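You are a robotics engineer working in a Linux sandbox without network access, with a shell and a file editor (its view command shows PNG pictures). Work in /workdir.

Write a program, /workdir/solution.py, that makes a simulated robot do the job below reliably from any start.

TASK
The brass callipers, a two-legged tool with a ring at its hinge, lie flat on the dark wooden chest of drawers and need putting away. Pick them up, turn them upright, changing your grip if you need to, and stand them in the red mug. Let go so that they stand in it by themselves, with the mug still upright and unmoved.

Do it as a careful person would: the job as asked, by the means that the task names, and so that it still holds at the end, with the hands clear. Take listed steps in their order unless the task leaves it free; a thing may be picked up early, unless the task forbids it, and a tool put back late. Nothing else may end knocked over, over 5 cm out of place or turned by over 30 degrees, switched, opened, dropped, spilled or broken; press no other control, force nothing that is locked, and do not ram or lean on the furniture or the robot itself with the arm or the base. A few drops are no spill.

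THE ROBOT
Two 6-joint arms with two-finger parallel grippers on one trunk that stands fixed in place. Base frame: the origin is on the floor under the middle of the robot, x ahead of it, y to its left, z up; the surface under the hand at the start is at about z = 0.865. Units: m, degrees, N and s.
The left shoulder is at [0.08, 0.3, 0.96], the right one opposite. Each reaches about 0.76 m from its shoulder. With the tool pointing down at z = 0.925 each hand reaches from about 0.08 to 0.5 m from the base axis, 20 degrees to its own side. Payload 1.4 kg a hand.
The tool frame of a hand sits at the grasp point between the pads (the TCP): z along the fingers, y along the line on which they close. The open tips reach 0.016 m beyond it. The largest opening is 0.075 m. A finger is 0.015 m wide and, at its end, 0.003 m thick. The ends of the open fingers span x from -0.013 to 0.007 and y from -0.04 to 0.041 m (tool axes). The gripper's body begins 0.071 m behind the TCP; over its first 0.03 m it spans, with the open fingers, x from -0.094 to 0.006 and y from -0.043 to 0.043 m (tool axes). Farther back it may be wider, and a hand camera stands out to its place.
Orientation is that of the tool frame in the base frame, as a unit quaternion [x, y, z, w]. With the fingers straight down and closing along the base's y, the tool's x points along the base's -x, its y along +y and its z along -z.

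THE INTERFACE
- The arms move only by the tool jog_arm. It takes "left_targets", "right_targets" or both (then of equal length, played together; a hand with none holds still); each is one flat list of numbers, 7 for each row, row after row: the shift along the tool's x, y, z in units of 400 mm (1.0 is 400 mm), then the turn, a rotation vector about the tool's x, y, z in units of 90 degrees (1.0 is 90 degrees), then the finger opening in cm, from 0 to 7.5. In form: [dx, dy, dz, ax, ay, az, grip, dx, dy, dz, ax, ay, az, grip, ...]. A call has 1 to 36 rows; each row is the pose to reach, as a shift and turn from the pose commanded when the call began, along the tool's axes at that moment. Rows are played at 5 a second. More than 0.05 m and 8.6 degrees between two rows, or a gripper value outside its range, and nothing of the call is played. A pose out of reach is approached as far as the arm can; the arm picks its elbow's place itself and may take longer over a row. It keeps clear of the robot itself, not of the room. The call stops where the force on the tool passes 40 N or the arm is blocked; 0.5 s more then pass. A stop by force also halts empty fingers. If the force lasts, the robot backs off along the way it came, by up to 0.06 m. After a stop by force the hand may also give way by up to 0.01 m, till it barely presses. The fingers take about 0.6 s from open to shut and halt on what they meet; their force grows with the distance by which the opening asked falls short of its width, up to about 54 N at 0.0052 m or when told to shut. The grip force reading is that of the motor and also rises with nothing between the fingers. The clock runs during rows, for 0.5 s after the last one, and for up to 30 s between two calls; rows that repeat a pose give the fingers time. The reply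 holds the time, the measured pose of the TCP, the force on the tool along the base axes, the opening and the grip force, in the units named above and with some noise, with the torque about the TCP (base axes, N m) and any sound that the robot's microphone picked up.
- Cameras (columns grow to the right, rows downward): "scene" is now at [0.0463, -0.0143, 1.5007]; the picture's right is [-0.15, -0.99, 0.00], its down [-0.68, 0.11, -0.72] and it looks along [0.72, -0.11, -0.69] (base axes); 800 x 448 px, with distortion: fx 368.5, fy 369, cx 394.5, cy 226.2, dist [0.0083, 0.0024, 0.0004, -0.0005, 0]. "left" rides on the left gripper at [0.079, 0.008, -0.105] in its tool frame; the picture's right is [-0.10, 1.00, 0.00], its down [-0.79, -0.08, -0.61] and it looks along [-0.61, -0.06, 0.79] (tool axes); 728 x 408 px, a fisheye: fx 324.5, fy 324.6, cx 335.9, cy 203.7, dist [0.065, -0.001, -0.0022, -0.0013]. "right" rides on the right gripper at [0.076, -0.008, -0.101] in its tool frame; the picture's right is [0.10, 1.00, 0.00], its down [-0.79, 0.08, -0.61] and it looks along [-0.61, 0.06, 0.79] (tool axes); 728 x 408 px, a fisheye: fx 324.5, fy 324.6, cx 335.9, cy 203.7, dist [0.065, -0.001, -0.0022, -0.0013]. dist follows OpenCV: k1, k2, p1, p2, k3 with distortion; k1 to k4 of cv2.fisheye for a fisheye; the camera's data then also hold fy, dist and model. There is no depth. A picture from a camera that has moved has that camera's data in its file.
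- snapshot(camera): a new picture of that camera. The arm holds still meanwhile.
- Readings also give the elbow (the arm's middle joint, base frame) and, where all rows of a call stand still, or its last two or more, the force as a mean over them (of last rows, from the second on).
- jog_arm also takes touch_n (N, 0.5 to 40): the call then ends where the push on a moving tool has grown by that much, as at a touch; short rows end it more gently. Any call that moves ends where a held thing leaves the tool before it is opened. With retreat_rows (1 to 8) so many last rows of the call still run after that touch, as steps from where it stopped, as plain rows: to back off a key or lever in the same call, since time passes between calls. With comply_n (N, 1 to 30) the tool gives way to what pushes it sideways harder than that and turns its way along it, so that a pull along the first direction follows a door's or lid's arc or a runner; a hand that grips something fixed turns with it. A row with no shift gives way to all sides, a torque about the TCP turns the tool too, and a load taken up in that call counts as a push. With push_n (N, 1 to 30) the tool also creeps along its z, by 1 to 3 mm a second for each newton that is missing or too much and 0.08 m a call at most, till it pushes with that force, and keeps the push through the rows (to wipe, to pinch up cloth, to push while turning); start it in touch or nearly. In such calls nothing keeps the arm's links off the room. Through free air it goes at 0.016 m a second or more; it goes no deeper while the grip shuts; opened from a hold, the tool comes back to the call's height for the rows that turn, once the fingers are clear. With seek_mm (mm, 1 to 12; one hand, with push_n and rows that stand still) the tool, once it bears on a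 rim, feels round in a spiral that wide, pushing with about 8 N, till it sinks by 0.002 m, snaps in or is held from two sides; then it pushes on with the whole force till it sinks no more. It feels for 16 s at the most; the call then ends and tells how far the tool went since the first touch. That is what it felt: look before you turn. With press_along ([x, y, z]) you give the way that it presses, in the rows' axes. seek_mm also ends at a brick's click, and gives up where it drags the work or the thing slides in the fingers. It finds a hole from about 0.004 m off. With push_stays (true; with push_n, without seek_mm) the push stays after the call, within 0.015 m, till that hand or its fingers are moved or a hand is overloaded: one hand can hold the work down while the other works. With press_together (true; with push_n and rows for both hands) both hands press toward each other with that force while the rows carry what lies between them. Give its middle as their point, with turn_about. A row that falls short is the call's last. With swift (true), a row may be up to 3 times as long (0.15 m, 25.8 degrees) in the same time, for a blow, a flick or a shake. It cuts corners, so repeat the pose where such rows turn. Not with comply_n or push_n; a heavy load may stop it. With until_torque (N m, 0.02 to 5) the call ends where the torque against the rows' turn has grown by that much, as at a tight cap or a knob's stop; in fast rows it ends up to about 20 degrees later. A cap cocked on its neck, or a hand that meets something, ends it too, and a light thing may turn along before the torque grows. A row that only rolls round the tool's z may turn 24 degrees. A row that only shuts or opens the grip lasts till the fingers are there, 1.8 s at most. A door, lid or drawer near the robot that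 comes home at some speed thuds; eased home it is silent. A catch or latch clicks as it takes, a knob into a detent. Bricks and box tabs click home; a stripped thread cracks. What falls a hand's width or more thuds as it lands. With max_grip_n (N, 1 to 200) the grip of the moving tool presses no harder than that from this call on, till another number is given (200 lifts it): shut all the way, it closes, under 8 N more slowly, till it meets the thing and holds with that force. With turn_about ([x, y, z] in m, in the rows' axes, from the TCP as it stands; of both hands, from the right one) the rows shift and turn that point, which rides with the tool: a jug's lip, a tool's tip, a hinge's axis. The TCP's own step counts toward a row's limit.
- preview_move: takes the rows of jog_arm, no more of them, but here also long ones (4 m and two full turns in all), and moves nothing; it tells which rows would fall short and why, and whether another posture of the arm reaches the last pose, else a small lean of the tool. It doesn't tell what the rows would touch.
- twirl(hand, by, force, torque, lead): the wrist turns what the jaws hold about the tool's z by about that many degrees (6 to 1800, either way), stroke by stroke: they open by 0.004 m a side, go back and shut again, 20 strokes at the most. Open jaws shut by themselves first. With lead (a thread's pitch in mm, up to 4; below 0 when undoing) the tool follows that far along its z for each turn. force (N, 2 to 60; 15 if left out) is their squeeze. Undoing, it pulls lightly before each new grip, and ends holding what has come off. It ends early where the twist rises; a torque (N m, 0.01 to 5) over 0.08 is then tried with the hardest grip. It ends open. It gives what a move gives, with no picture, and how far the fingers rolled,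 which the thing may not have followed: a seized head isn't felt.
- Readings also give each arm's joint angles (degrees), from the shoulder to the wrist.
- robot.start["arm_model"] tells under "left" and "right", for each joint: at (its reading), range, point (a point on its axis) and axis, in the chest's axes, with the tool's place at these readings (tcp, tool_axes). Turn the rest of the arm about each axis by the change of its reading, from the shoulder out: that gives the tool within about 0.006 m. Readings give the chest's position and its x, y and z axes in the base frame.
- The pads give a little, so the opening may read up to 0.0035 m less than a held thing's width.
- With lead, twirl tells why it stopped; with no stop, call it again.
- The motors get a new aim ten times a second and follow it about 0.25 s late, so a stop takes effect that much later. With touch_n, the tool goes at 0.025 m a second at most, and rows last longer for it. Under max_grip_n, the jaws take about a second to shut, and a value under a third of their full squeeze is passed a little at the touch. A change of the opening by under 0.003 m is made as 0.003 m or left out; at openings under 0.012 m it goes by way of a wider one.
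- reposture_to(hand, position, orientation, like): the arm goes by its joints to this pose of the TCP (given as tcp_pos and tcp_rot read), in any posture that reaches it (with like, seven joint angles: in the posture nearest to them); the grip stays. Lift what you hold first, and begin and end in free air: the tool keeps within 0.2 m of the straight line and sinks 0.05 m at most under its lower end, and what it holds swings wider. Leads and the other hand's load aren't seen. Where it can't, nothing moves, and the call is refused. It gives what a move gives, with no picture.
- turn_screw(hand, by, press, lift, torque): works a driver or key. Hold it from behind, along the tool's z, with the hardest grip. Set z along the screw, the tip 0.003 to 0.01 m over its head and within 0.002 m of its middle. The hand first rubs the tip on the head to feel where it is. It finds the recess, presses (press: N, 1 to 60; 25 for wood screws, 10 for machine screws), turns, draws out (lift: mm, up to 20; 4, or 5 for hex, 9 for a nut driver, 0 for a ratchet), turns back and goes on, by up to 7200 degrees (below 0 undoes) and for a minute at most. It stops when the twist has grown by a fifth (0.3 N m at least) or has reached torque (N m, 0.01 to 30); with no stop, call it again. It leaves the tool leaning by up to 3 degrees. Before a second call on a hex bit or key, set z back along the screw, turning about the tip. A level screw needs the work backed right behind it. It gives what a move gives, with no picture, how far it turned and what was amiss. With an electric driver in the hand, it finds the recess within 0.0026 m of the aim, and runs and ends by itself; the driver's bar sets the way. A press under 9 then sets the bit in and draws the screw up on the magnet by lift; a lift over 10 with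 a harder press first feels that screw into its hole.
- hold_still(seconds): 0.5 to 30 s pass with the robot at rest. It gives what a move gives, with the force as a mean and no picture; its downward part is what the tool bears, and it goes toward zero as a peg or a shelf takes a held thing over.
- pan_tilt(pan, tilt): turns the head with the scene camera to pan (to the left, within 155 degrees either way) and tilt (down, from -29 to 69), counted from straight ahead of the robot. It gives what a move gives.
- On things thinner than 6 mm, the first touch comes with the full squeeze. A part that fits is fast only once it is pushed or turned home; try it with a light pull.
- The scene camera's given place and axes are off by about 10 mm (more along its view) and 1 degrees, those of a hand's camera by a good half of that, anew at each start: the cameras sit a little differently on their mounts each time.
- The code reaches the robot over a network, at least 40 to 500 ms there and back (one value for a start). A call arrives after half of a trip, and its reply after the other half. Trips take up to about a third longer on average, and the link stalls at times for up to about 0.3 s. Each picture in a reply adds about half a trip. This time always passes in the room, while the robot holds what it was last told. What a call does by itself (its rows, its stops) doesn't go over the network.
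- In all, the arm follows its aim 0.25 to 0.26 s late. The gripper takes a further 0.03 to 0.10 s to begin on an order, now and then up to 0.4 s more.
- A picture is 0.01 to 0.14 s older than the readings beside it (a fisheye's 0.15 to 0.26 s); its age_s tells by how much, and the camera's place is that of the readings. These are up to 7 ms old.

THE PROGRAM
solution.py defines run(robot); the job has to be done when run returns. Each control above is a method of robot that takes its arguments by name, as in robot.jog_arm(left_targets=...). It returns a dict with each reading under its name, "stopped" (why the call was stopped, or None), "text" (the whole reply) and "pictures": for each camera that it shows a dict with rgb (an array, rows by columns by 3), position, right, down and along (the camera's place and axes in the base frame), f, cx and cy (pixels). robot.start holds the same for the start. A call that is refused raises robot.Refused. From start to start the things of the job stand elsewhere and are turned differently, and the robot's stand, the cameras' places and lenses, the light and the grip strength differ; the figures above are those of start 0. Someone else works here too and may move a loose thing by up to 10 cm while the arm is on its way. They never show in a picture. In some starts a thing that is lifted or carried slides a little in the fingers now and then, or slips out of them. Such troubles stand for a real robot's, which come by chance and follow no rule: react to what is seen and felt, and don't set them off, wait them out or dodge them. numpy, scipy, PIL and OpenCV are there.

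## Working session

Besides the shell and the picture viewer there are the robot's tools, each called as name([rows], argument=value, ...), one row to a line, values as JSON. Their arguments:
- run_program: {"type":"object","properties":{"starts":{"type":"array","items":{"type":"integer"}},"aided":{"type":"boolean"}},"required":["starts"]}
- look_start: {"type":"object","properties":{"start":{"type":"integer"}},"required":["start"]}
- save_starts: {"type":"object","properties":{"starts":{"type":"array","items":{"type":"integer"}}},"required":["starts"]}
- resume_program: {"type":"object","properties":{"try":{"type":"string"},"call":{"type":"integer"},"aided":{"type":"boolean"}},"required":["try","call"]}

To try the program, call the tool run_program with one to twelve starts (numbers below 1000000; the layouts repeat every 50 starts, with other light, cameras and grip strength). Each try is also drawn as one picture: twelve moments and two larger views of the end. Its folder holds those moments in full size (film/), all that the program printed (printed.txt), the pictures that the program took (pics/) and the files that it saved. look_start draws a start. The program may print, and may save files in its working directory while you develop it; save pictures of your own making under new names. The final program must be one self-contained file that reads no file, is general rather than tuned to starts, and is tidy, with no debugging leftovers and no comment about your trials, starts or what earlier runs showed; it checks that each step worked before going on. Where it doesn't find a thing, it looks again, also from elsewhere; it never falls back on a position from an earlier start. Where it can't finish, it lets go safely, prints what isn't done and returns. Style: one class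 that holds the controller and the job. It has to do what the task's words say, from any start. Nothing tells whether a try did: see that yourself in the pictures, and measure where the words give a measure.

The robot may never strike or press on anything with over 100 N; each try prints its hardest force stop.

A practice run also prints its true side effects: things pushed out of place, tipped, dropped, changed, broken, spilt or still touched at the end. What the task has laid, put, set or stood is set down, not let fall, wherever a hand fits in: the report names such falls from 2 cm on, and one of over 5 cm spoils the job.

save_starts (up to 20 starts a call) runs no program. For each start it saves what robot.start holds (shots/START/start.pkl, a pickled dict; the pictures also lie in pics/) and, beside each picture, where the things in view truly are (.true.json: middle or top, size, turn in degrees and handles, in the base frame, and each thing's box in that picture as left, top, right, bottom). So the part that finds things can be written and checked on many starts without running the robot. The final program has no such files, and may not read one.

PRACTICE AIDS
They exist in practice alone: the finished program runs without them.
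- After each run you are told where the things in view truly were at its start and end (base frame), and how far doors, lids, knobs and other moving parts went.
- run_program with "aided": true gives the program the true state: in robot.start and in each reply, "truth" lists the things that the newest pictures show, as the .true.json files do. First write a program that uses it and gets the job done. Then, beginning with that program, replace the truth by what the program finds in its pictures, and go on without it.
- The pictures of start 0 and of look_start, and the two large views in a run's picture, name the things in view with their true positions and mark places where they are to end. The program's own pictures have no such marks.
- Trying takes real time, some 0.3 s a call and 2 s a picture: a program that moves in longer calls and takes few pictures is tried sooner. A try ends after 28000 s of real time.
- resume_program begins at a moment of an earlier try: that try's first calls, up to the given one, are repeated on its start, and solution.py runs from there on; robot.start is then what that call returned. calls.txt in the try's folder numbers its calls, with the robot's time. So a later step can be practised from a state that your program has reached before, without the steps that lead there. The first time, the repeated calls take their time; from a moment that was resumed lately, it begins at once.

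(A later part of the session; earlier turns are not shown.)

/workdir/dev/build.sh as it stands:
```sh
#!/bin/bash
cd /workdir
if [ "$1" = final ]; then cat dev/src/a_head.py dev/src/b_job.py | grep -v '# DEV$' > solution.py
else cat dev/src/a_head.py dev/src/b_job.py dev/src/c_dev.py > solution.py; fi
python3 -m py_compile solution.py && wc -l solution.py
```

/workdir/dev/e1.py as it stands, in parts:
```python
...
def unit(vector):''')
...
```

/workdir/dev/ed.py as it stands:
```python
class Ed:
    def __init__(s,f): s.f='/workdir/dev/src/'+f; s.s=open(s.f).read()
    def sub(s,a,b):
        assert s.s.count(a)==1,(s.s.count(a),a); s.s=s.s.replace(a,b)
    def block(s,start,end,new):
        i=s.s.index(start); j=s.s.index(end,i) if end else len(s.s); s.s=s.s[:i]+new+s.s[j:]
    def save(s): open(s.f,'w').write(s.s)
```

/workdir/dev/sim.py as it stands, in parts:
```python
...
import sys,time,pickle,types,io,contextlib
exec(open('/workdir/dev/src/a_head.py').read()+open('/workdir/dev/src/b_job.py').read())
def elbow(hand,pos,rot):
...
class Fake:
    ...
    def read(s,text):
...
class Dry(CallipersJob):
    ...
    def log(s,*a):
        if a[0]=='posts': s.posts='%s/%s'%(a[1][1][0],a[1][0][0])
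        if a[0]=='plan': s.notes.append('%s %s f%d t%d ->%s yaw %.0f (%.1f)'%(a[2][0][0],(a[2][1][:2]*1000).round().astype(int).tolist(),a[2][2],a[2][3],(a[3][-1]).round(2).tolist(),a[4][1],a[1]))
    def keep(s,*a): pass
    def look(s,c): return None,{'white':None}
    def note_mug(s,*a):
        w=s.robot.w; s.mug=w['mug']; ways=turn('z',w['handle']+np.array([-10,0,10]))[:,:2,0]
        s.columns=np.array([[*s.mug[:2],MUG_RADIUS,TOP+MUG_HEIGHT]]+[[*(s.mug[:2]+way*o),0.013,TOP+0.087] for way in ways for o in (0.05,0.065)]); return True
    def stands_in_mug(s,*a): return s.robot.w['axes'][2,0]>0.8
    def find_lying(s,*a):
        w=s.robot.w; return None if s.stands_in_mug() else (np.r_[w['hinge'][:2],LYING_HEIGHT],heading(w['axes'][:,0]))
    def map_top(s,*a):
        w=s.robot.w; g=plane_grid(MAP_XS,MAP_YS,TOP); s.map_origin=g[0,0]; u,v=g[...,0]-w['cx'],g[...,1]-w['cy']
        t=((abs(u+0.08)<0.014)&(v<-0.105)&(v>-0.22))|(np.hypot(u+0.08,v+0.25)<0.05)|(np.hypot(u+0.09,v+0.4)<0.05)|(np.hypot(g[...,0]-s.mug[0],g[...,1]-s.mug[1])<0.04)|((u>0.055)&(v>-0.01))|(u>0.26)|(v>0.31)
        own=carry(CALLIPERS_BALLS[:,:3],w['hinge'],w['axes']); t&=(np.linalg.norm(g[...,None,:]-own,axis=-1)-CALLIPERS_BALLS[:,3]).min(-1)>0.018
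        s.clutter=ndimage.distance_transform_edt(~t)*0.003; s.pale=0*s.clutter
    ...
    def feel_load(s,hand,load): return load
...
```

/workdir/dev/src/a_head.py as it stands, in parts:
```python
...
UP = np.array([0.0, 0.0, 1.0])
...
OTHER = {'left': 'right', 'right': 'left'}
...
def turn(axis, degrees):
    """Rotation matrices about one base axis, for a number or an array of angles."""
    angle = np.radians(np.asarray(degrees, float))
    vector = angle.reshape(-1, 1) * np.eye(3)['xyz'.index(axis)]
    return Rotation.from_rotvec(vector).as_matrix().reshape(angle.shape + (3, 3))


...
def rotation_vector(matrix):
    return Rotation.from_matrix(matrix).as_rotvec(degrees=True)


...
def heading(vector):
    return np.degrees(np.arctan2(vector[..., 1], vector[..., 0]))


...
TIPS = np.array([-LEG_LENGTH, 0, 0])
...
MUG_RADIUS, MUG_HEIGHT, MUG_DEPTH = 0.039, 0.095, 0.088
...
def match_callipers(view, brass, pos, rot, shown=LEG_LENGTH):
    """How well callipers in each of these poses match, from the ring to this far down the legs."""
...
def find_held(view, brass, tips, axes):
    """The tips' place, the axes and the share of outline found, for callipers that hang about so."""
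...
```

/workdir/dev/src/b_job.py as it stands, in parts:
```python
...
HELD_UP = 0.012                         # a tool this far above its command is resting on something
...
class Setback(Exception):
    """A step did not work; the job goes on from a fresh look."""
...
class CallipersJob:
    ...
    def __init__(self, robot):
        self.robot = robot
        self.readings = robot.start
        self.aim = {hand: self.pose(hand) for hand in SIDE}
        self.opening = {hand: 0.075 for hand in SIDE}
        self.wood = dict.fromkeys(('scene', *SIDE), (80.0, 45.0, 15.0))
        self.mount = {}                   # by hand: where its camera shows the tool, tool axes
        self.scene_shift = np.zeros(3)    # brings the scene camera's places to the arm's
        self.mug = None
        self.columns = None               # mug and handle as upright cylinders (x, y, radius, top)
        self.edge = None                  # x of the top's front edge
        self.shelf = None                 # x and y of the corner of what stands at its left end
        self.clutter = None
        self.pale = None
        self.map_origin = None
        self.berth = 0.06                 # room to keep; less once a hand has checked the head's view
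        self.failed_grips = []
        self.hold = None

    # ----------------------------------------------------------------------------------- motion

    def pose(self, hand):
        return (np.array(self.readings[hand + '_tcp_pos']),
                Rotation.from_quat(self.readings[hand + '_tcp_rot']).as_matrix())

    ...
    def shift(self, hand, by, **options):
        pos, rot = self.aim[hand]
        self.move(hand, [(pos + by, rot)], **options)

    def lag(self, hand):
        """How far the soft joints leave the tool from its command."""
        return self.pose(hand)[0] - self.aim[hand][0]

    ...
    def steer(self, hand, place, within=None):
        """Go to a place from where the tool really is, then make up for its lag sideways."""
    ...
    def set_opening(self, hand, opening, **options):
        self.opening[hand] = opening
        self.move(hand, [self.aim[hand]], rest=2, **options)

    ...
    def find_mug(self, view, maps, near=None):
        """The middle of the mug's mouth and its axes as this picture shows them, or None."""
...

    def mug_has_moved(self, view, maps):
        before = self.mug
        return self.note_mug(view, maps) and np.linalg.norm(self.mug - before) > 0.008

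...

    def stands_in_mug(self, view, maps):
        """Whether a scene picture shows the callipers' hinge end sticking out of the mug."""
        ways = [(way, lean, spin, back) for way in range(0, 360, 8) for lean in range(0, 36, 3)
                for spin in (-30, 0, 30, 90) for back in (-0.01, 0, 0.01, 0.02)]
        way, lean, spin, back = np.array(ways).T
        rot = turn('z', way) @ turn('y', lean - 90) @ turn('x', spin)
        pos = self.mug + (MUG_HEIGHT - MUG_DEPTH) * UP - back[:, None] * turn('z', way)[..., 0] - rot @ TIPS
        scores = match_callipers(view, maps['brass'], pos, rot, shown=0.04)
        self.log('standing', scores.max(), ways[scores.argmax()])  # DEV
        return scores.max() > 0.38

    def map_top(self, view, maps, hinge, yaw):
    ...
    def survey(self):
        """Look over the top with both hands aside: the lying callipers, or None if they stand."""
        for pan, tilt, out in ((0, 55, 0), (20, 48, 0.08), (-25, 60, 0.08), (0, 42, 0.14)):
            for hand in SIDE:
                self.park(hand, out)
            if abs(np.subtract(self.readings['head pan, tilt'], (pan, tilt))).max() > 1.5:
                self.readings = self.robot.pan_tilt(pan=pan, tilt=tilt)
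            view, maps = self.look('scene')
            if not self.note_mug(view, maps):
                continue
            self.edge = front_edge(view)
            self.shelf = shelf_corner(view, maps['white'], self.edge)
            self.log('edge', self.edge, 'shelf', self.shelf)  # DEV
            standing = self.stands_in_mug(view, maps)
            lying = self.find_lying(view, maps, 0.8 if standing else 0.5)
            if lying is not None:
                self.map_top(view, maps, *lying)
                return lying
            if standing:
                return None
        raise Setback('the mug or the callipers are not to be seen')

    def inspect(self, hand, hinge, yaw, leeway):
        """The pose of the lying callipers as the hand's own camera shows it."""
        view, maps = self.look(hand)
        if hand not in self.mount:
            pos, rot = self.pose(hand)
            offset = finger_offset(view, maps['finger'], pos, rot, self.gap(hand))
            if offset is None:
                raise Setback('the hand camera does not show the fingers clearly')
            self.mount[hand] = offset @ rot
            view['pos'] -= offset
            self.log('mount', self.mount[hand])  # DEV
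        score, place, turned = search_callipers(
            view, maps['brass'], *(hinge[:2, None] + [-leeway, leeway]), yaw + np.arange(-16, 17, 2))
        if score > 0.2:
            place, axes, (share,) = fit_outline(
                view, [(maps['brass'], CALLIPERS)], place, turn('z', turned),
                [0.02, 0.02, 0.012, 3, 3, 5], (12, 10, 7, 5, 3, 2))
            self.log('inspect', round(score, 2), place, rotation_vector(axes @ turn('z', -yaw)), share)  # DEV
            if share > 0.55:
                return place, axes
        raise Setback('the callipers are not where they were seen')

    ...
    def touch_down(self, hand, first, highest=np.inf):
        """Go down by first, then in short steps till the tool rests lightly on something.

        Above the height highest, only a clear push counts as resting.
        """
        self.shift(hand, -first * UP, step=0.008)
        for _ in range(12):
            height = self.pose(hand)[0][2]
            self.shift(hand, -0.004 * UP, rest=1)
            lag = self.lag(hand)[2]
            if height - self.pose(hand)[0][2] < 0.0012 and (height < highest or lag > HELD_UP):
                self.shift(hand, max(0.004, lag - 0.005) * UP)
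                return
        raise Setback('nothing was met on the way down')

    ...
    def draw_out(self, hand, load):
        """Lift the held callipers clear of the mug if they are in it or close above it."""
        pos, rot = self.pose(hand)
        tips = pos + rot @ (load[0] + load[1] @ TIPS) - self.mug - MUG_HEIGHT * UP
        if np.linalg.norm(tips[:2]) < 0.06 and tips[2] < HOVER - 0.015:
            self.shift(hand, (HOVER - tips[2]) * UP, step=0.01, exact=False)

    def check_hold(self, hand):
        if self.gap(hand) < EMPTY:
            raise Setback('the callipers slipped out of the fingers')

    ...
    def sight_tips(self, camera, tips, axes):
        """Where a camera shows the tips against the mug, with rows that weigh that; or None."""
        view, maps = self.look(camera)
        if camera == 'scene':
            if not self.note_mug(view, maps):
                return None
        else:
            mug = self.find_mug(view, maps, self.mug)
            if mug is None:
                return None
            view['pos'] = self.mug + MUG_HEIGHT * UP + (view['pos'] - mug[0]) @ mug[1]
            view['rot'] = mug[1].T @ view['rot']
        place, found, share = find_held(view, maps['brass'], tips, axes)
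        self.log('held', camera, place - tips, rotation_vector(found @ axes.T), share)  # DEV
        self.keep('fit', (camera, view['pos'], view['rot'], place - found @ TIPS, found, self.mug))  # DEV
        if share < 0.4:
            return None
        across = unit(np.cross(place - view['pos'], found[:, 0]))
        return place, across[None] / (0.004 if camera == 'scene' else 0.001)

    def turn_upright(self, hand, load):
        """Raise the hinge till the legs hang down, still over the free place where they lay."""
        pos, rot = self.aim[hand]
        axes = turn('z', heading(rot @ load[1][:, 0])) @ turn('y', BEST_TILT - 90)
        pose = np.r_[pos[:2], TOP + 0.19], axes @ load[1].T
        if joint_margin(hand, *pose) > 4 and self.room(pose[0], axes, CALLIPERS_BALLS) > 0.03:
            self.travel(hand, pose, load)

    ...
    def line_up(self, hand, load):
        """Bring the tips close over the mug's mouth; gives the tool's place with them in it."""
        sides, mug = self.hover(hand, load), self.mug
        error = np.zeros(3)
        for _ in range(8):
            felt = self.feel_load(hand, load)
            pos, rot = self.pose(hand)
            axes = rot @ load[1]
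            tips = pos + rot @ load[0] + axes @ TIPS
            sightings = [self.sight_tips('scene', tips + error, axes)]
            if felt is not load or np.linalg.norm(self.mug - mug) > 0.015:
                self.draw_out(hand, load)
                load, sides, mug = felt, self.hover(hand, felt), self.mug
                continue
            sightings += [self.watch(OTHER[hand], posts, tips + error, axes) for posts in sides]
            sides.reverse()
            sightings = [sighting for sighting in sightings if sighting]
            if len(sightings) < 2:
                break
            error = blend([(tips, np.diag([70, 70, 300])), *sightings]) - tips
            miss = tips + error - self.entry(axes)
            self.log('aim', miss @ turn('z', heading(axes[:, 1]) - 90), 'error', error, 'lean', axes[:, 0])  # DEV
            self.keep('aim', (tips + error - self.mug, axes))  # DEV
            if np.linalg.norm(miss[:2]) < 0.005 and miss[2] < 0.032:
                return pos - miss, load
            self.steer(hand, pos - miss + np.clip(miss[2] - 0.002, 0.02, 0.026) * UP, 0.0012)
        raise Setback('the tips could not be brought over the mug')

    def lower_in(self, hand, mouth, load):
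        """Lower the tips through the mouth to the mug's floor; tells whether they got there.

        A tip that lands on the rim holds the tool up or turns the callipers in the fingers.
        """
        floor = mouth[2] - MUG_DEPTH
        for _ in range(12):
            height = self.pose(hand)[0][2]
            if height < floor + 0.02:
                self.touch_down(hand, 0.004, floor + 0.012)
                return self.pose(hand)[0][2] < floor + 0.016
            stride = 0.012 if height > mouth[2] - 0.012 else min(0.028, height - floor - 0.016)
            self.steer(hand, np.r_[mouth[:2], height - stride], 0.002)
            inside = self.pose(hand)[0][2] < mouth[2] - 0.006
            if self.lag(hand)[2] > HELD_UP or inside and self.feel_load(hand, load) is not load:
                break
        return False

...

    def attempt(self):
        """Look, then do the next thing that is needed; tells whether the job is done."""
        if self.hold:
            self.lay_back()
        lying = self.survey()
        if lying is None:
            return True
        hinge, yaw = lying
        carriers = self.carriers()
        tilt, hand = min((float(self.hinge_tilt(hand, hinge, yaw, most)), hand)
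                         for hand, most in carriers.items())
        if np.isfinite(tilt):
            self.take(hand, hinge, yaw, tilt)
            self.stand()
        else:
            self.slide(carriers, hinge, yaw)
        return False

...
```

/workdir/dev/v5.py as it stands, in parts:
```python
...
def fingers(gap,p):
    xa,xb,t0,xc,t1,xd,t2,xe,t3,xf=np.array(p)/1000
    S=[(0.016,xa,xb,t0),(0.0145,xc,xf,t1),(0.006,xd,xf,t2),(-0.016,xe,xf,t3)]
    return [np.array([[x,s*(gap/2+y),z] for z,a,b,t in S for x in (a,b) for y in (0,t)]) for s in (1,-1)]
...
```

```bash
cd /workdir; cat > dev/e2.py <<'E'
import sys; sys.path.insert(0,'/workdir/dev')
from ed import Ed
e=Ed('b_job.py')
e.sub("""        self.hold = None

    # ---""","""        self.hold = None
        self.seen_standing = False

    # ---""")
e.sub('''    def mug_has_moved(self''','''    def look_at_mug(self, camera):
        """A new picture and its maps, with the camera's place reckoned from the mug; or None."""
        view, maps = self.look(camera)
        if camera == 'scene':
            return (view, maps) if self.note_mug(view, maps) else None
        mug = self.find_mug(view, maps, self.mug)
        if mug is None:
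            return None
        view['pos'] = self.mug + MUG_HEIGHT * UP + (view['pos'] - mug[0]) @ mug[1]
        view['rot'] = mug[1].T @ view['rot']
        return view, maps

    def mug_has_moved(self''')
e.block("    def stands_in_mug(self","    def map_top(",'''    def stands_in_mug(self, view, maps):
        """Whether a picture shows the callipers' hinge end sticking out of the mug."""
        ways = product(range(0, 360, 5), range(0, 35, 2), (-24, -8, 8, 24, 90), (-0.005, 0.008, 0.02))
        way, lean, spin, back = np.array(list(ways)).T
        rot = turn('z', way) @ turn('y', lean - 90) @ turn('x', spin)
        tips = self.mug + (MUG_HEIGHT - MUG_DEPTH) * UP - back[:, None] * turn('z', way)[..., 0]
        scores = match_callipers(view, maps['brass'], tips - rot @ TIPS, rot, shown=0.04)
        self.log('standing', scores.max(), np.c_[way, lean, spin, back * 1000][scores.argmax()])  # DEV
        return scores.max() > 0.42

''')
e.sub("""            view, maps = self.look('scene')
            if not self.note_mug(view, maps):
                continue
""","""            sight = self.look_at_mug('scene')
            if sight is None:
                continue
            view, maps = sight
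""")
e.sub("""            standing = self.stands_in_mug(view, maps)
""","""            standing = self.stands_in_mug(view, maps) or self.seen_standing
""")
e.sub("""            if lying is not None:
                self.map_top""","""            if lying is not None:
                self.seen_standing = False
                self.map_top""")
e.sub('''        """The pose of the lying callipers as the hand's own camera shows it."""
        view, maps = self.look(hand)
        if hand not in self.mount:
            pos, rot = self.pose(hand)
''','''        """The pose of the lying callipers as the hand's own camera shows it.

        They lie level, so a slope of theirs is really the hand's, and their place allows for it.
        """
        view, maps = self.look(hand)
        pos, rot = self.pose(hand)
        if hand not in self.mount:
''')
e.sub("""            if share > 0.55:
                return place, axes
""","""            if share > 0.55:
                return pos + turn('z', heading(axes[:, 0])) @ axes.T @ (place - pos), axes
""")
e.sub("        for _ in range(12):\n            height = self.pose(hand)[0][2]\n            self.shift(hand, -0.004","        for _ in range(15):\n            height = self.pose(hand)[0][2]\n            self.shift(hand, -0.004")
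e.block("        view, maps = self.look(camera)\n        if camera == 'scene':\n            if not self.note_mug","    def turn_upright(",'''        sight = self.look_at_mug(camera)
        if sight is None:
            return None
        view, maps = sight
        place, found, share = find_held(view, maps['brass'], tips, axes)
        self.log('held', camera, place - tips, rotation_vector(found @ axes.T), share)  # DEV
        self.keep('fit', (camera, view['pos'], view['rot'], place - found @ TIPS, found, self.mug))  # DEV
        if share < 0.4:
            return None
        ray = unit(place - view['pos'])
        across = unit(np.cross(ray, found[:, 0]))
        if camera == 'scene':
            return place, np.array([across / 0.004])
        return place, np.array([across / 0.001, np.cross(ray, across) / 0.006])

''')
e.sub("np.diag([70, 70, 300])","np.diag([70, 70, 170])")
e.sub("miss[2] < 0.032:","miss[2] < 0.04:")
e.sub("np.clip(miss[2] - 0.002, 0.02, 0.026)","np.clip(miss[2] - 0.002, 0.026, 0.033)")
e.block("    def lower_in(self","    def attempt(",'''    def lower(self, hand, mouth, depth, stride):
        """Lower the tips to a depth under the mouth; tells whether they got there freely."""
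        for _ in range(10):
            height = self.pose(hand)[0][2]
            left = height - mouth[2] + depth
            if left < 0.004:
                return True
            self.steer(hand, np.r_[mouth[:2], height - min(stride, left)], 0.002)
            self.check_hold(hand)
            if self.lag(hand)[2] > HELD_UP:
                break
        return False

    def release(self, hand):
        """Open, draw the hand back from the standing callipers and see that they stay."""
        self.set_opening(hand, 0.05, max_grip_n=200)
        self.hold = None
        back = unit(self.aim[hand][1][:, 2] * [1, 1, 0])
        self.shift(hand, 0.015 * UP - 0.08 * back, step=0.015, rest=4)
        sight = self.look_at_mug(OTHER[hand])
        self.seen_standing = sight is not None and self.stands_in_mug(*sight)

    def stand(self):
        """Turn the callipers upright, lower them to the mug's floor and leave them there.

        A tip that lands on the rim holds the tool up or turns the callipers in the fingers.
        """
        hand = self.hold.hand
        load = self.feel_load(hand, self.hold.load)
        self.turn_upright(hand, load)
        for _ in range(3):
            mouth, load = self.line_up(hand, self.feel_load(hand, load))
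            if (self.lower(hand, mouth, 0.02, 0.012) and self.feel_load(hand, load) is load
                    and self.lower(hand, mouth, MUG_DEPTH - 0.016, 0.026)):
                self.touch_down(hand, 0.004, mouth[2] - MUG_DEPTH + 0.01)
                self.log('floor', self.pose(hand)[0][2] - mouth[2] + MUG_DEPTH)  # DEV
                self.release(hand)
                return
            self.log('TROUBLE not in')  # DEV
            self.draw_out(hand, load)
        raise Setback('the callipers did not go into the mug')

''')
e.save()
s=open('/workdir/dev/sim.py').read()
s=s.replace("    def stands_in_mug(s,*a)","    def look_at_mug(s,c): s.note_mug(); return s.look(c)\n    def stands_in_mug(s,*a)")
open('/workdir/dev/sim.py','w').write(s)
E
python dev/e2.py; dev/build.sh; python dev/sim.py base "range(2)" | cut -c1-200
```

```text
1338 solution.py
ok   0 c(0.62,-0.07) mug(0.49,0.01,6) cal(0.66,-0.07,0)  | r [-90, -20] f0 t22 ->[0.52, -0.14] yaw 0 (2.8) | right lean 11 grip 10 posts (40, 42)/(85, 33)  1s
ok   1 c(0.57,-0.07) mug(0.55,0.03,342) cal(0.61,-0.07,0)  | r [-90, -20] f0 t14 ->[0.5, -0.11] yaw 0 (1.1) | right lean 11 grip 10 posts (40, 42)/(85, 42)  4s
```

run_program(starts=[6,8,9,10,12,13,14,15], aided=true)

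```text
start 6: the program ran to its end; ended at 194 s after 109 calls; force stops 0; side effects: none; picture: runs/016_start6/film.png
truly, at the start (base frame, m): brass map callipers middle [0.573, -0.07, 0.872], turned -90.0 degrees; red mug top [0.438, 0.076, 0.872], turned -71.0 degrees; magnifying glass middle [0.49, -0.27, 0.874], turned -90.0 degrees; wax tin middle [0.48, -0.47, 0.876], turned -90.0 degrees; plan chest paper drawer middle [0.528, -0.24, 0.754], slid to 0.0 (shut 0.0, open 0.344); book middle [0.602, 0.353, 0.9], turned -90.0 degrees; book middle [0.606, 0.382, 0.901], turned -90.0 degrees; mug middle [0.444, 0.059, 0.912], turned -71.0 degrees; book middle [0.612, 0.443, 0.911], turned -90.0 degrees; book middle [0.63, 0.413, 0.918], turned -90.0 degrees; polishing pad middle [0.63, -0.47, 0.88]; book middle [0.607, 0.497, 0.893], turned -90.0 degrees; book middle [0.635, 0.469, 0.914], turned -90.0 degrees; plan chest prints drawer middle [0.528, -0.24, 0.632], slid to 0.0 (shut 0.0, open 0.344); book middle [0.61, 0.523, 0.891], turned -90.0 degrees; duster middle [0.48, -0.6, 0.88]
truly, at the end (base frame, m): brass map callipers middle [0.459, 0.092, 0.956], turned -54.0 degrees; red mug top [0.438, 0.076, 0.872], turned -71.0 degrees; magnifying glass middle [0.49, -0.27, 0.874], turned -90.0 degrees; wax tin middle [0.48, -0.47, 0.876], turned -90.0 degrees; duster middle [0.48, -0.6, 0.88]; mug middle [0.444, 0.059, 0.912], turned -71.0 degrees; book middle [0.602, 0.353, 0.9], turned -90.0 degrees; book middle [0.606, 0.382, 0.901], turned -90.0 degrees; plan chest paper drawer middle [0.528, -0.24, 0.754], slid to 0.0 (shut 0.0, open 0.344); book middle [0.612, 0.443, 0.911], turned -90.0 degrees; book middle [0.63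, 0.413, 0.918], turned -90.0 degrees; book middle [0.607, 0.497, 0.893], turned -90.0 degrees; book middle [0.61, 0.523, 0.891], turned -90.0 degrees; book middle [0.635, 0.469, 0.914], turned -90.0 degrees; polishing pad middle [0.63, -0.47, 0.88]; book middle [0.613, 0.557, 0.901], turned -90.0 degrees
truly, parts that move: plan chest paper drawer slides from 0 (shut) to 344 (open) mm: 0 at the start, 0 to 0 on the way, 0 at the end; plan chest prints drawer slides from 0 (shut) to 344 (open) mm: 0 at the start, 0 to 0 on the way, 0 at the end; wax drawer slides from 0 (shut) to 104 (open) mm: -0 at the start, -0 to -0 on the way, -0 at the end; thread drawer slides from 0 (shut) to 104 (open) mm: 0 at the start, 0 to 0 on the way, 0 at the end; corners drawer slides from 0 (shut) to 104 (open) mm: -0 at the start, -0 to -0 on the way, -0 at the end; chalk drawer slides from 0 (shut) to 104 (open) mm: -0 at the start, -0 to -0 on the way, -0 at the end; plan chest railways drawer slides from 0 (shut) to 344 (open) mm: 0 at the start, 0 to 0 on the way, 0 at the end; screws drawer slides from 0 (shut) to 104 (open) mm: 0 at the start, 0 to 0 on the way, 0 at the end
Setback: the callipers are not where they were seen
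The callipers stand in the mug.

start 8: the program ran to its end; ended at 94 s after 76 calls; force stops 0; side effects: none; picture: runs/016_start8/film.png
truly, at the start (base frame, m): brass map callipers middle [0.573, -0.02, 0.872], turned -90.0 degrees; red mug top [0.541, 0.143, 0.872], turned 102.0 degrees; magnifying glass middle [0.49, -0.22, 0.874], turned -90.0 degrees; wax tin middle [0.48, -0.42, 0.876], turned -90.0 degrees; plan chest paper drawer middle [0.528, -0.19, 0.754], slid to 0.0 (shut 0.0, open 0.344); polishing pad middle [0.63, -0.42, 0.88]; duster middle [0.48, -0.55, 0.88]; mug middle [0.537, 0.161, 0.912], turned 102.0 degrees; plan chest prints drawer middle [0.528, -0.19, 0.632], slid to 0.0 (shut 0.0, open 0.344); book middle [0.602, 0.403, 0.9], turned -90.0 degrees; book middle [0.606, 0.432, 0.901], turned -90.0 degrees; book middle [0.612, 0.493, 0.911], turned -90.0 degrees; book middle [0.63, 0.463, 0.918], turned -90.0 degrees; wax drawer middle [0.726, -0.3, 1.071], slid to -0.0 (shut 0.0, open 0.104); book middle [0.607, 0.547, 0.893], turned -90.0 degrees; cord drawer middle [0.726, -0.431, 1.071], slid to -0.0 (shut 0.0, open 0.104)
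truly, at the end (base frame, m): brass map callipers middle [0.559, 0.162, 0.956], turned -43.0 degrees; red mug top [0.541, 0.143, 0.872], turned 102.0 degrees; wax tin middle [0.48, -0.42, 0.876], turned -90.0 degrees; magnifying glass middle [0.49, -0.22, 0.874], turned -90.0 degrees; duster middle [0.48, -0.55, 0.88]; book middle [0.602, 0.403, 0.9], turned -90.0 degrees; mug middle [0.537, 0.16, 0.912], turned 102.0 degrees; book middle [0.606, 0.432, 0.901], turned -90.0 degrees; book middle [0.612, 0.493, 0.911], turned -90.0 degrees; plan chest paper drawer middle [0.528, -0.19, 0.754], slid to 0.0 (shut 0.0, open 0.344); polishing pad middle [0.63, -0.42, 0.88]; book middle [0.63, 0.463, 0.918], turned -90.0 degrees; book middle [0.607, 0.547, 0.893], turned -90.0 degrees; book middle [0.635, 0.519, 0.914], turned -90.0 degrees; book middle [0.61, 0.573, 0.891], turned -90.0 degrees; book middle [0.625, 0.591, 0.911], turned -90.0 degrees
truly, parts that move: plan chest paper drawer slides from 0 (shut) to 344 (open) mm: 0 at the start, 0 to 0 on the way, 0 at the end; plan chest prints drawer slides from 0 (shut) to 344 (open) mm: 0 at the start, 0 to 0 on the way, 0 at the end; wax drawer slides from 0 (shut) to 104 (open) mm: -0 at the start, -0 to -0 on the way, -0 at the end; cord drawer slides from 0 (shut) to 104 (open) mm: -0 at the start, -0 to -0 on the way, -0 at the end; thread drawer slides from 0 (shut) to 104 (open) mm: 0 at the start, 0 to 0 on the way, 0 at the end; corners drawer slides from 0 (shut) to 104 (open) mm: -0 at the start, -0 to -0 on the way, -0 at the end; chalk drawer slides from 0 (shut) to 104 (open) mm: -0 at the start, -0 to -0 on the way, -0 at the end; plan chest railways drawer slides from 0 (shut) to 344 (open) mm: 0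 at the start, 0 to 0 on the way, 0 at the end
The callipers stand in the mug.

start 9: the program ran to its end; ended at 121 s after 89 calls; force stops 0; side effects: none; picture: runs/016_start9/film.png
truly, at the start (base frame, m): brass map callipers middle [0.623, -0.07, 0.872], turned -90.0 degrees; red mug top [0.493, 0.176, 0.872], turned 36.0 degrees; magnifying glass middle [0.54, -0.27, 0.874], turned -90.0 degrees; mug middle [0.507, 0.187, 0.912], turned 36.0 degrees; wax tin middle [0.53, -0.47, 0.876], turned -90.0 degrees; plan chest paper drawer middle [0.578, -0.24, 0.754], slid to 0.0 (shut 0.0, open 0.344); book middle [0.652, 0.353, 0.9], turned -90.0 degrees; book middle [0.656, 0.382, 0.901], turned -90.0 degrees; book middle [0.662, 0.443, 0.911], turned -90.0 degrees; book middle [0.68, 0.413, 0.918], turned -90.0 degrees; plan chest prints drawer middle [0.578, -0.24, 0.632], slid to 0.0 (shut 0.0, open 0.344); book middle [0.657, 0.497, 0.893], turned -90.0 degrees; duster middle [0.53, -0.6, 0.88]; polishing pad middle [0.68, -0.47, 0.88]; book middle [0.685, 0.469, 0.914], turned -90.0 degrees; book middle [0.66, 0.523, 0.891], turned -90.0 degrees
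truly, at the end (base frame, m): brass map callipers middle [0.492, 0.203, 0.956], turned 1.0 degrees; red mug top [0.493, 0.176, 0.872], turned 36.0 degrees; mug middle [0.507, 0.187, 0.912], turned 36.0 degrees; magnifying glass middle [0.541, -0.27, 0.874], turned -92.0 degrees; wax tin middle [0.53, -0.47, 0.876], turned -90.0 degrees; duster middle [0.53, -0.6, 0.88]; book middle [0.652, 0.353, 0.9], turned -90.0 degrees; book middle [0.656, 0.382, 0.901], turned -90.0 degrees; plan chest paper drawer middle [0.578, -0.24, 0.754], slid to 0.0 (shut 0.0, open 0.344); book middle [0.662, 0.443, 0.911], turned -90.0 degrees; book middle [0.68, 0.413, 0.918], turned -90.0 degrees; book middle [0.657, 0.497, 0.893], turned -90.0 degrees
truly, parts that move: plan chest paper drawer slides from 0 (shut) to 344 (open) mm: 0 at the start, 0 to 0 on the way, 0 at the end; plan chest prints drawer slides from 0 (shut) to 344 (open) mm: 0 at the start, 0 to 0 on the way, 0 at the end; plan chest railways drawer slides from 0 (shut) to 344 (open) mm: 0 at the start, 0 to 0 on the way, 0 at the end; wax drawer slides from 0 (shut) to 104 (open) mm: -0 at the start, -0 to -0 on the way, -0 at the end; thread drawer slides from 0 (shut) to 104 (open) mm: 0 at the start, 0 to 0 on the way, 0 at the end; corners drawer slides from 0 (shut) to 104 (open) mm: -0 at the start, -0 to -0 on the way, -0 at the end; screws drawer slides from 0 (shut) to 104 (open) mm: 0 at the start, 0 to 0 on the way, 0 at the end; chalk drawer slides from 0 (shut) to 104 (open) mm: -0 at the start, -0 to -0 on the way, -0 at the end
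The callipers stand in the mug.

start 10: the program ran to its end; ended at 126 s after 91 calls; force stops 0; side effects: none; picture: runs/016_start10/film.png
truly, at the start (base frame, m): brass map callipers middle [0.573, -0.02, 0.872], turned -90.0 degrees; red mug top [0.492, 0.163, 0.872], turned -4.0 degrees; magnifying glass middle [0.49, -0.22, 0.874], turned -90.0 degrees; wax tin middle [0.48, -0.42, 0.876], turned -90.0 degrees; plan chest paper drawer middle [0.528, -0.19, 0.754], slid to 0.0 (shut 0.0, open 0.344); mug middle [0.51, 0.162, 0.912], turned -4.0 degrees; duster middle [0.48, -0.55, 0.88]; polishing pad middle [0.63, -0.42, 0.88]; plan chest prints drawer middle [0.528, -0.19, 0.632], slid to 0.0 (shut 0.0, open 0.344); book middle [0.602, 0.403, 0.9], turned -90.0 degrees; book middle [0.606, 0.432, 0.901], turned -90.0 degrees; book middle [0.612, 0.493, 0.911], turned -90.0 degrees; book middle [0.63, 0.463, 0.918], turned -90.0 degrees; wax drawer middle [0.726, -0.3, 1.071], slid to -0.0 (shut 0.0, open 0.104); book middle [0.607, 0.547, 0.893], turned -90.0 degrees; book middle [0.635, 0.519, 0.914], turned -90.0 degrees
truly, at the end (base frame, m): brass map callipers middle [0.491, 0.19, 0.956], turned 3.0 degrees; red mug top [0.492, 0.163, 0.872], turned -4.0 degrees; wax tin middle [0.48, -0.42, 0.876], turned -90.0 degrees; magnifying glass middle [0.49, -0.22, 0.874], turned -90.0 degrees; duster middle [0.48, -0.55, 0.88]; mug middle [0.51, 0.162, 0.912], turned -4.0 degrees; book middle [0.602, 0.403, 0.9], turned -90.0 degrees; book middle [0.606, 0.432, 0.901], turned -90.0 degrees; book middle [0.612, 0.493, 0.911], turned -90.0 degrees; book middle [0.63, 0.463, 0.918], turned -90.0 degrees; polishing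 pad middle [0.63, -0.42, 0.88]; plan chest paper drawer middle [0.528, -0.19, 0.754], slid to 0.0 (shut 0.0, open 0.344); book middle [0.607, 0.547, 0.893], turned -90.0 degrees; book middle [0.635, 0.519, 0.914], turned -90.0 degrees; book middle [0.61, 0.573, 0.891], turned -90.0 degrees; book middle [0.625, 0.591, 0.911], turned -90.0 degrees
truly, parts that move: plan chest paper drawer slides from 0 (shut) to 344 (open) mm: 0 at the start, 0 to 0 on the way, 0 at the end; plan chest prints drawer slides from 0 (shut) to 344 (open) mm: 0 at the start, 0 to 0 on the way, 0 at the end; wax drawer slides from 0 (shut) to 104 (open) mm: -0 at the start, -0 to -0 on the way, -0 at the end; cord drawer slides from 0 (shut) to 104 (open) mm: -0 at the start, -0 to -0 on the way, -0 at the end; thread drawer slides from 0 (shut) to 104 (open) mm: 0 at the start, 0 to 0 on the way, 0 at the end; corners drawer slides from 0 (shut) to 104 (open) mm: -0 at the start, -0 to -0 on the way, -0 at the end; chalk drawer slides from 0 (shut) to 104 (open) mm: -0 at the start, -0 to -0 on the way, -0 at the end; screws drawer slides from 0 (shut) to 104 (open) mm: 0 at the start, 0 to 0 on the way, 0 at the end
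The callipers stand in the mug.

start 12: the program ran to its end; ended at 116 s after 76 calls; force stops 0; side effects: none; picture: runs/016_start12/film.png
truly, at the start (base frame, m): brass map callipers middle [0.623, -0.07, 0.872], turned -90.0 degrees; red mug top [0.46, 0.032, 0.872], turned -99.0 degrees; magnifying glass middle [0.54, -0.27, 0.874], turned -90.0 degrees; wax tin middle [0.53, -0.47, 0.876], turned -90.0 degrees; plan chest paper drawer middle [0.578, -0.24, 0.754], slid to 0.0 (shut 0.0, open 0.344); book middle [0.652, 0.353, 0.9], turned -90.0 degrees; book middle [0.656, 0.382, 0.901], turned -90.0 degrees; mug middle [0.457, 0.014, 0.912], turned -99.0 degrees; book middle [0.662, 0.443, 0.911], turned -90.0 degrees; book middle [0.68, 0.413, 0.918], turned -90.0 degrees; plan chest prints drawer middle [0.578, -0.24, 0.632], slid to 0.0 (shut 0.0, open 0.344); book middle [0.657, 0.497, 0.893], turned -90.0 degrees; duster middle [0.53, -0.6, 0.88]; polishing pad middle [0.68, -0.47, 0.88]; book middle [0.685, 0.469, 0.914], turned -90.0 degrees; book middle [0.66, 0.523, 0.891], turned -90.0 degrees
truly, at the end (base frame, m): brass map callipers middle [0.481, 0.048, 0.956], turned -55.0 degrees; red mug top [0.46, 0.032, 0.872], turned -99.0 degrees; magnifying glass middle [0.54, -0.27, 0.874], turned -90.0 degrees; wax tin middle [0.53, -0.47, 0.876], turned -90.0 degrees; duster middle [0.53, -0.6, 0.88]; mug middle [0.457, 0.014, 0.912], turned -99.0 degrees; book middle [0.652, 0.353, 0.9], turned -90.0 degrees; book middle [0.656, 0.382, 0.901], turned -90.0 degrees; plan chest paper drawer middle [0.578, -0.24, 0.754], slid to 0.0 (shut 0.0, open 0.344); book middle [0.662, 0.443, 0.911], turned -90.0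 degrees; book middle [0.68, 0.413, 0.918], turned -90.0 degrees; book middle [0.657, 0.497, 0.893], turned -90.0 degrees
truly, parts that move: plan chest paper drawer slides from 0 (shut) to 344 (open) mm: 0 at the start, 0 to 0 on the way, 0 at the end; plan chest prints drawer slides from 0 (shut) to 344 (open) mm: 0 at the start, 0 to 0 on the way, 0 at the end; plan chest railways drawer slides from 0 (shut) to 344 (open) mm: 0 at the start, 0 to 0 on the way, 0 at the end; wax drawer slides from 0 (shut) to 104 (open) mm: -0 at the start, -0 to -0 on the way, -0 at the end; thread drawer slides from 0 (shut) to 104 (open) mm: 0 at the start, 0 to 0 on the way, 0 at the end; corners drawer slides from 0 (shut) to 104 (open) mm: -0 at the start, -0 to -0 on the way, -0 at the end; chalk drawer slides from 0 (shut) to 104 (open) mm: -0 at the start, -0 to -0 on the way, -0 at the end; screws drawer slides from 0 (shut) to 104 (open) mm: 0 at the start, 0 to 0 on the way, 0 at the end
The callipers stand in the mug.

start 13: the program ran to its end; ended at 118 s after 77 calls; force stops 0; side effects: none; picture: runs/016_start13/film.png
truly, at the start (base frame, m): brass map callipers middle [0.573, -0.12, 0.872], turned -90.0 degrees; red mug top [0.48, 0.121, 0.872], turned -143.0 degrees; magnifying glass middle [0.49, -0.32, 0.874], turned -90.0 degrees; plan chest paper drawer middle [0.528, -0.29, 0.754], slid to 0.0 (shut 0.0, open 0.344); mug middle [0.466, 0.11, 0.912], turned -143.0 degrees; book middle [0.602, 0.303, 0.9], turned -90.0 degrees; book middle [0.606, 0.332, 0.901], turned -90.0 degrees; book middle [0.612, 0.393, 0.911], turned -90.0 degrees; wax tin middle [0.48, -0.52, 0.876], turned -90.0 degrees; book middle [0.63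, 0.363, 0.918], turned -90.0 degrees; book middle [0.607, 0.447, 0.893], turned -90.0 degrees; book middle [0.635, 0.419, 0.914], turned -90.0 degrees; book middle [0.61, 0.473, 0.891], turned -90.0 degrees; plan chest prints drawer middle [0.528, -0.29, 0.632], slid to 0.0 (shut 0.0, open 0.344); book middle [0.625, 0.491, 0.911], turned -90.0 degrees; book middle [0.613, 0.507, 0.901], turned -90.0 degrees
truly, at the end (base frame, m): brass map callipers middle [0.482, 0.147, 0.956], turned -4.0 degrees; red mug top [0.48, 0.121, 0.872], turned -143.0 degrees; magnifying glass middle [0.49, -0.32, 0.874], turned -90.0 degrees; wax tin middle [0.48, -0.52, 0.876], turned -90.0 degrees; mug middle [0.466, 0.11, 0.912], turned -143.0 degrees; book middle [0.602, 0.303, 0.9], turned -90.0 degrees; book middle [0.606, 0.332, 0.901], turned -90.0 degrees; book middle [0.612, 0.393, 0.911], turned -90.0 degrees; plan chest paper drawer middle [0.528, -0.29, 0.754], slid to 0.0 (shut 0.0, open 0.344); book middle [0.607, 0.447, 0.893], turned -90.0 degrees; book middle [0.63, 0.363, 0.918], turned -90.0 degrees; duster middle [0.48, -0.65, 0.88]; book middle [0.61, 0.473, 0.891], turned -90.0 degrees; book middle [0.635, 0.419, 0.914], turned -90.0 degrees; book middle [0.613, 0.507, 0.901], turned -90.0 degrees; book middle [0.625, 0.491, 0.911], turned -90.0 degrees
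truly, parts that move: plan chest paper drawer slides from 0 (shut) to 344 (open) mm: 0 at the start, 0 to 0 on the way, 0 at the end; plan chest prints drawer slides from 0 (shut) to 344 (open) mm: 0 at the start, 0 to 0 on the way, 0 at the end; thread drawer slides from 0 (shut) to 104 (open) mm: 0 at the start, 0 to 0 on the way, 0 at the end; wax drawer slides from 0 (shut) to 104 (open) mm: -0 at the start, -0 to -0 on the way, -0 at the end; corners drawer slides from 0 (shut) to 104 (open) mm: -0 at the start, -0 to -0 on the way, -0 at the end; chalk drawer slides from 0 (shut) to 104 (open) mm: -0 at the start, -0 to -0 on the way, -0 at the end; screws drawer slides from 0 (shut) to 104 (open) mm: 0 at the start, 0 to 0 on the way, 0 at the end; bands drawer slides from 0 (shut) to 104 (open) mm: -0 at the start, -0 to -0 on the way, -0 at the end
The callipers stand in the mug.

start 14: the program ran to its end; ended at 85 s after 69 calls; force stops 0; side effects: none; picture: runs/016_start14/film.png
truly, at the start (base frame, m): brass map callipers middle [0.573, -0.02, 0.872], turned -90.0 degrees; red mug top [0.506, 0.105, 0.872], turned -26.0 degrees; magnifying glass middle [0.49, -0.22, 0.874], turned -90.0 degrees; wax tin middle [0.48, -0.42, 0.876], turned -90.0 degrees; plan chest paper drawer middle [0.528, -0.19, 0.754], slid to 0.0 (shut 0.0, open 0.344); polishing pad middle [0.63, -0.42, 0.88]; duster middle [0.48, -0.55, 0.88]; mug middle [0.522, 0.097, 0.912], turned -26.0 degrees; plan chest prints drawer middle [0.528, -0.19, 0.632], slid to 0.0 (shut 0.0, open 0.344); book middle [0.602, 0.403, 0.9], turned -90.0 degrees; book middle [0.606, 0.432, 0.901], turned -90.0 degrees; book middle [0.612, 0.493, 0.911], turned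 -90.0 degrees; book middle [0.63, 0.463, 0.918], turned -90.0 degrees; wax drawer middle [0.726, -0.3, 1.071], slid to -0.0 (shut 0.0, open 0.104); book middle [0.607, 0.547, 0.893], turned -90.0 degrees; wax packet middle [0.75, -0.3, 1.067], turned -91.0 degrees
truly, at the end (base frame, m): brass map callipers middle [0.525, 0.124, 0.956], turned -43.0 degrees; red mug top [0.506, 0.105, 0.872], turned -26.0 degrees; wax tin middle [0.48, -0.42, 0.876], turned -90.0 degrees; magnifying glass middle [0.49, -0.22, 0.874], turned -90.0 degrees; duster middle [0.48, -0.55, 0.88]; book middle [0.602, 0.403, 0.9], turned -90.0 degrees; book middle [0.606, 0.432, 0.901], turned -90.0 degrees; mug middle [0.522, 0.097, 0.912], turned -26.0 degrees; book middle [0.612, 0.493, 0.911], turned -90.0 degrees; book middle [0.63, 0.463, 0.918], turned -90.0 degrees; plan chest paper drawer middle [0.528, -0.19, 0.754], slid to 0.0 (shut 0.0, open 0.344); polishing pad middle [0.63, -0.42, 0.88]; book middle [0.607, 0.547, 0.893], turned -90.0 degrees; book middle [0.635, 0.519, 0.914], turned -90.0 degrees; book middle [0.61, 0.573, 0.891], turned -90.0 degrees; book middle [0.625, 0.591, 0.911], turned -90.0 degrees
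truly, parts that move: plan chest paper drawer slides from 0 (shut) to 344 (open) mm: 0 at the start, 0 to 0 on the way, 0 at the end; plan chest prints drawer slides from 0 (shut) to 344 (open) mm: 0 at the start, 0 to 0 on the way, 0 at the end; wax drawer slides from 0 (shut) to 104 (open) mm: -0 at the start, -0 to -0 on the way, -0 at the end; cord drawer slides from 0 (shut) to 104 (open) mm: -0 at the start, -0 to -0 on the way, -0 at the end; thread drawer slides from 0 (shut) to 104 (open) mm: 0 at the start, 0 to 0 on the way, 0 at the end; corners drawer slides from 0 (shut) to 104 (open) mm: -0 at the start, -0 to -0 on the way, -0 at the end; chalk drawer slides from 0 (shut) to 104 (open) mm: -0 at the start, -0 to -0 on the way, -0 at the end; plan chest railways drawer slides from 0 (shut) to 344 (open) mm: 0 at the start, 0 to 0 on the way, 0 at the end
The callipers stand in the mug.

start 15: the program ran to its end; ended at 106 s after 88 calls; force stops 0; side effects: none; picture: runs/016_start15/film.png
truly, at the start (base frame, m): brass map callipers middle [0.623, -0.02, 0.872], turned -90.0 degrees; red mug top [0.462, 0.169, 0.872], turned -79.0 degrees; mug middle [0.465, 0.151, 0.912], turned -79.0 degrees; magnifying glass middle [0.54, -0.22, 0.874], turned -90.0 degrees; wax tin middle [0.53, -0.42, 0.876], turned -90.0 degrees; plan chest paper drawer middle [0.578, -0.19, 0.754], slid to 0.0 (shut 0.0, open 0.344); book middle [0.652, 0.403, 0.9], turned -90.0 degrees; duster middle [0.53, -0.55, 0.88]; book middle [0.656, 0.432, 0.901], turned -90.0 degrees; polishing pad middle [0.68, -0.42, 0.88]; book middle [0.68, 0.463, 0.918], turned -90.0 degrees; book middle [0.662, 0.493, 0.911], turned -90.0 degrees; plan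 chest prints drawer middle [0.578, -0.19, 0.632], slid to 0.0 (shut 0.0, open 0.344); book middle [0.657, 0.547, 0.893], turned -90.0 degrees; book middle [0.685, 0.519, 0.914], turned -90.0 degrees; book middle [0.66, 0.573, 0.891], turned -90.0 degrees
truly, at the end (base frame, m): brass map callipers middle [0.481, 0.187, 0.956], turned -46.0 degrees; red mug top [0.462, 0.169, 0.872], turned -79.0 degrees; mug middle [0.465, 0.151, 0.912], turned -79.0 degrees; wax tin middle [0.53, -0.42, 0.876], turned -90.0 degrees; magnifying glass middle [0.54, -0.22, 0.874], turned -90.0 degrees; duster middle [0.53, -0.55, 0.88]; book middle [0.652, 0.403, 0.9], turned -90.0 degrees; book middle [0.656, 0.432, 0.901], turned -90.0 degrees; book middle [0.662, 0.493, 0.911], turned -90.0 degrees; plan chest paper drawer middle [0.578, -0.19, 0.754], slid to 0.0 (shut 0.0, open 0.344); book middle [0.68, 0.463, 0.918], turned -90.0 degrees
truly, parts that move: plan chest paper drawer slides from 0 (shut) to 344 (open) mm: 0 at the start, 0 to 0 on the way, 0 at the end; plan chest prints drawer slides from 0 (shut) to 344 (open) mm: 0 at the start, 0 to 0 on the way, 0 at the end; wax drawer slides from 0 (shut) to 104 (open) mm: -0 at the start, -0 to -0 on the way, -0 at the end; plan chest railways drawer slides from 0 (shut) to 344 (open) mm: 0 at the start, 0 to 0 on the way, 0 at the end; thread drawer slides from 0 (shut) to 104 (open) mm: 0 at the start, 0 to 0 on the way, 0 at the end; cord drawer slides from 0 (shut) to 104 (open) mm: -0 at the start, -0 to -0 on the way, -0 at the end; corners drawer slides from 0 (shut) to 104 (open) mm: -0 at the start, -0 to -0 on the way, -0 at the end; chalk drawer slides from 0 (shut) to 104 (open) mm: -0 at the start,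 -0 to -0 on the way, -0 at the end
The callipers stand in the mug.
```

```bash
cd /workdir; for d in runs/016*; do echo "== $d"; awk '/^SETBACK|^TROUBLE|Error/{print substr($0,1,100)} /^plan/{print substr($0,1,150)} /^miss/{printf "%s ",$0} /^aim/{printf "%s %s %s %s ",$1,$2,$3,$4} /^floor/{printf "%s ",$0} /^standing/{printf "st%s ",$2} END{print ""}' $d/log.txt; done; cat > dev/brief.sh <<'E'
#!/bin/bash
for d in /workdir/runs/$1*; do echo "== ${d##*/}"; awk '/^SETBACK|^TROUBLE|Error/{print substr($0,1,100)} /^plan/{printf "plan%s%s ",$2,$3} /^miss/{printf "m%s%s ",$2,$3} /^aim/{printf "a%s%s%s ",$2,$3,$4} /^floor/{printf "fl%s ",$2} /^standing/{if($2>0.25)printf "st%s ",$2} END{print ""}' $d/log.txt; done
E
chmod +x dev/brief.sh
```

```text
== runs/016_start10
st0.237 plan 1.703 (right, [-90.0, -20.0, 0.0]mm, 0, 22) [[0.6248, -0.01], [0.6248, -0.01], [0.4898, -0.085]] [0.4665, 0.4665] edge 0.295
plan 2.318 (right, [-75.0, -17.5, 0.0]mm, 0, 22) [[0.6128, -0.0256], [0.6128, -0.0256], [0.4928, -0.1006]] [0.4665, 0.4665] edge 0.283
st0.232 miss [3.3, 0.9, -0.2]mm aim [-0.2, 10.6, 52.0]mm aim [5.6, 3.3, 28.8]mm aim [1.4, -0.6, 29.0]mm floor -0.004 st0.618 st0.520 
== runs/016_start12
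st0.149 plan 3.103 (right, [-90.0, -20.0, 0.0]mm, 0, 22) [[0.6625, -0.0691], [0.6625, -0.0691], [0.5125, -0.1441]] [-0.1, 39.9] edge 0.411
st0.147 miss [0.3, -0.7, -0.2]mm aim [3.6, -14.4, 32.7]mm aim [2.0, -3.6, 31.2]mm floor 0.007 st0.678 st0.425 
== runs/016_start13
st0.246 plan 0.965 (right, [-90.0, -20.0, 0.0]mm, 0, 10) [[0.6144, -0.1164], [0.6144, -0.1164], [0.5244, -0.1764]] [-1.4451, -1.4451] edge 0.363
plan 1.795 (right, [-90.0, 20.0, 0.0]mm, 0, 14) [[0.6101, -0.1237], [0.6101, -0.1237], [0.5201, -0.1837]] [-1.4451, -1.4451] edge 0.359
st0.254 miss [-0.1, 1.3, 0.1]mm aim [-0.6, -13.0, 44.8]mm aim [1.2, 2.2, 20.3]mm floor 0.001 st0.883 st0.517 
== runs/016_start14
st0.104 plan 1.565 (right, [-90.0, -20.0, 0.0]mm, 0, 18) [[0.6137, -0.017], [0.6137, -0.017], [0.4937, -0.092]] [0.3022, 0.3022] edge 0.356
st0.120 miss [-2.0, 1.0, 0.1]mm aim [3.3, 0.9, 36.8]mm floor 0.003 st0.615 st0.513 
== runs/016_start15
st0.074 plan 2.223 (right, [-90.0, -20.0, 0.0]mm, 0, 30) [[0.6714, -0.0234], [0.6714, -0.0234], [0.4914, -0.0984]] [-0.2354, -0.2354] edge 0.347
plan 2.918 (right, [-75.0, -17.5, 0.0]mm, 0, 30) [[0.6653, -0.0284], [0.6653, -0.0284], [0.4853, -0.1034]] [-0.2354, -0.2354] edge 0.341
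st0.065 miss [4.8, 5.5, 0.4]mm miss [-0.1, -0.7, 0.8]mm aim [-1.5, -8.1, 48.0]mm aim [1.1, -0.5, 34.8]mm floor -0.002 st0.564 st0.538 
== runs/016_start6
st0.188 plan 1.011 (right, [-90.0, -20.0, 0.0]mm, 0, 10) [[0.6005, -0.0701], [0.6005, -0.0701], [0.5105, -0.1301]] [0.2443, 0.2443] edge 0.347
plan 2.065 (right, [-75.0, -17.5, 0.0]mm, 0, 18) [[0.611, -0.0583], [0.611, -0.0583], [0.506, -0.1183]] [0.2443, 0.2443] edge 0.357
st0.212 SETBACK the callipers are not where they were seen
st0.192 plan 0.734 (right, [-75.0, -17.5, 0.0]mm, 0, 6) [[0.488, -0.0417], [0.488, -0.0417], [0.503, -0.1167]] [10.1, 10.1] edge 0.359
st0.192 miss [-1.5, 3.0, 0.3]mm aim [5.0, -14.7, 32.0]mm aim [2.9, 0.7, 22.3]mm floor 0.009 st0.641 st0.441 
== runs/016_start8
st0.143 plan 2.451 (right, [-90.0, -20.0, 0.0]mm, 0, 22) [[0.6291, -0.0104], [0.6291, -0.0104], [0.5091, -0.0854]] [0.2689, 0.2689] edge 0.368
plan 2.938 (right, [-75.0, -17.5, 0.0]mm, 0, 26) [[0.6196, -0.0079], [0.6196, -0.0079], [0.4996, -0.0829]] [0.3, 10.3] edge 0.359
st0.146 miss [-2.5, 0.7, -0.7]mm aim [17.5, 3.5, 33.4]mm aim [1.0, 4.0, 16.7]mm floor 0.007 st0.644 st0.581 
== runs/016_start9
st0.227 plan 3.195 (right, [-90.0, 20.0, 0.0]mm, 0, 30) [[0.6658, -0.0676], [0.6658, -0.0676], [0.5158, -0.1576]] [-0.4, 49.6] edge 0.413
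plan 3.456 (right, [-90.0, -20.0, 0.0]mm, 0, 22) [[0.6622, -0.0797], [0.6622, -0.0797], [0.5272, -0.1547]] [-0.4132, -0.4132] edge 0.409
st0.235 miss [9.6, 0.8, -0.5]mm miss [-2.3, 0.8, 1.6]mm aim [-18.9, 5.2, 50.2]mm aim [-1.0, 1.8, 30.1]mm floor -0.001 st0.878 st0.586 
```

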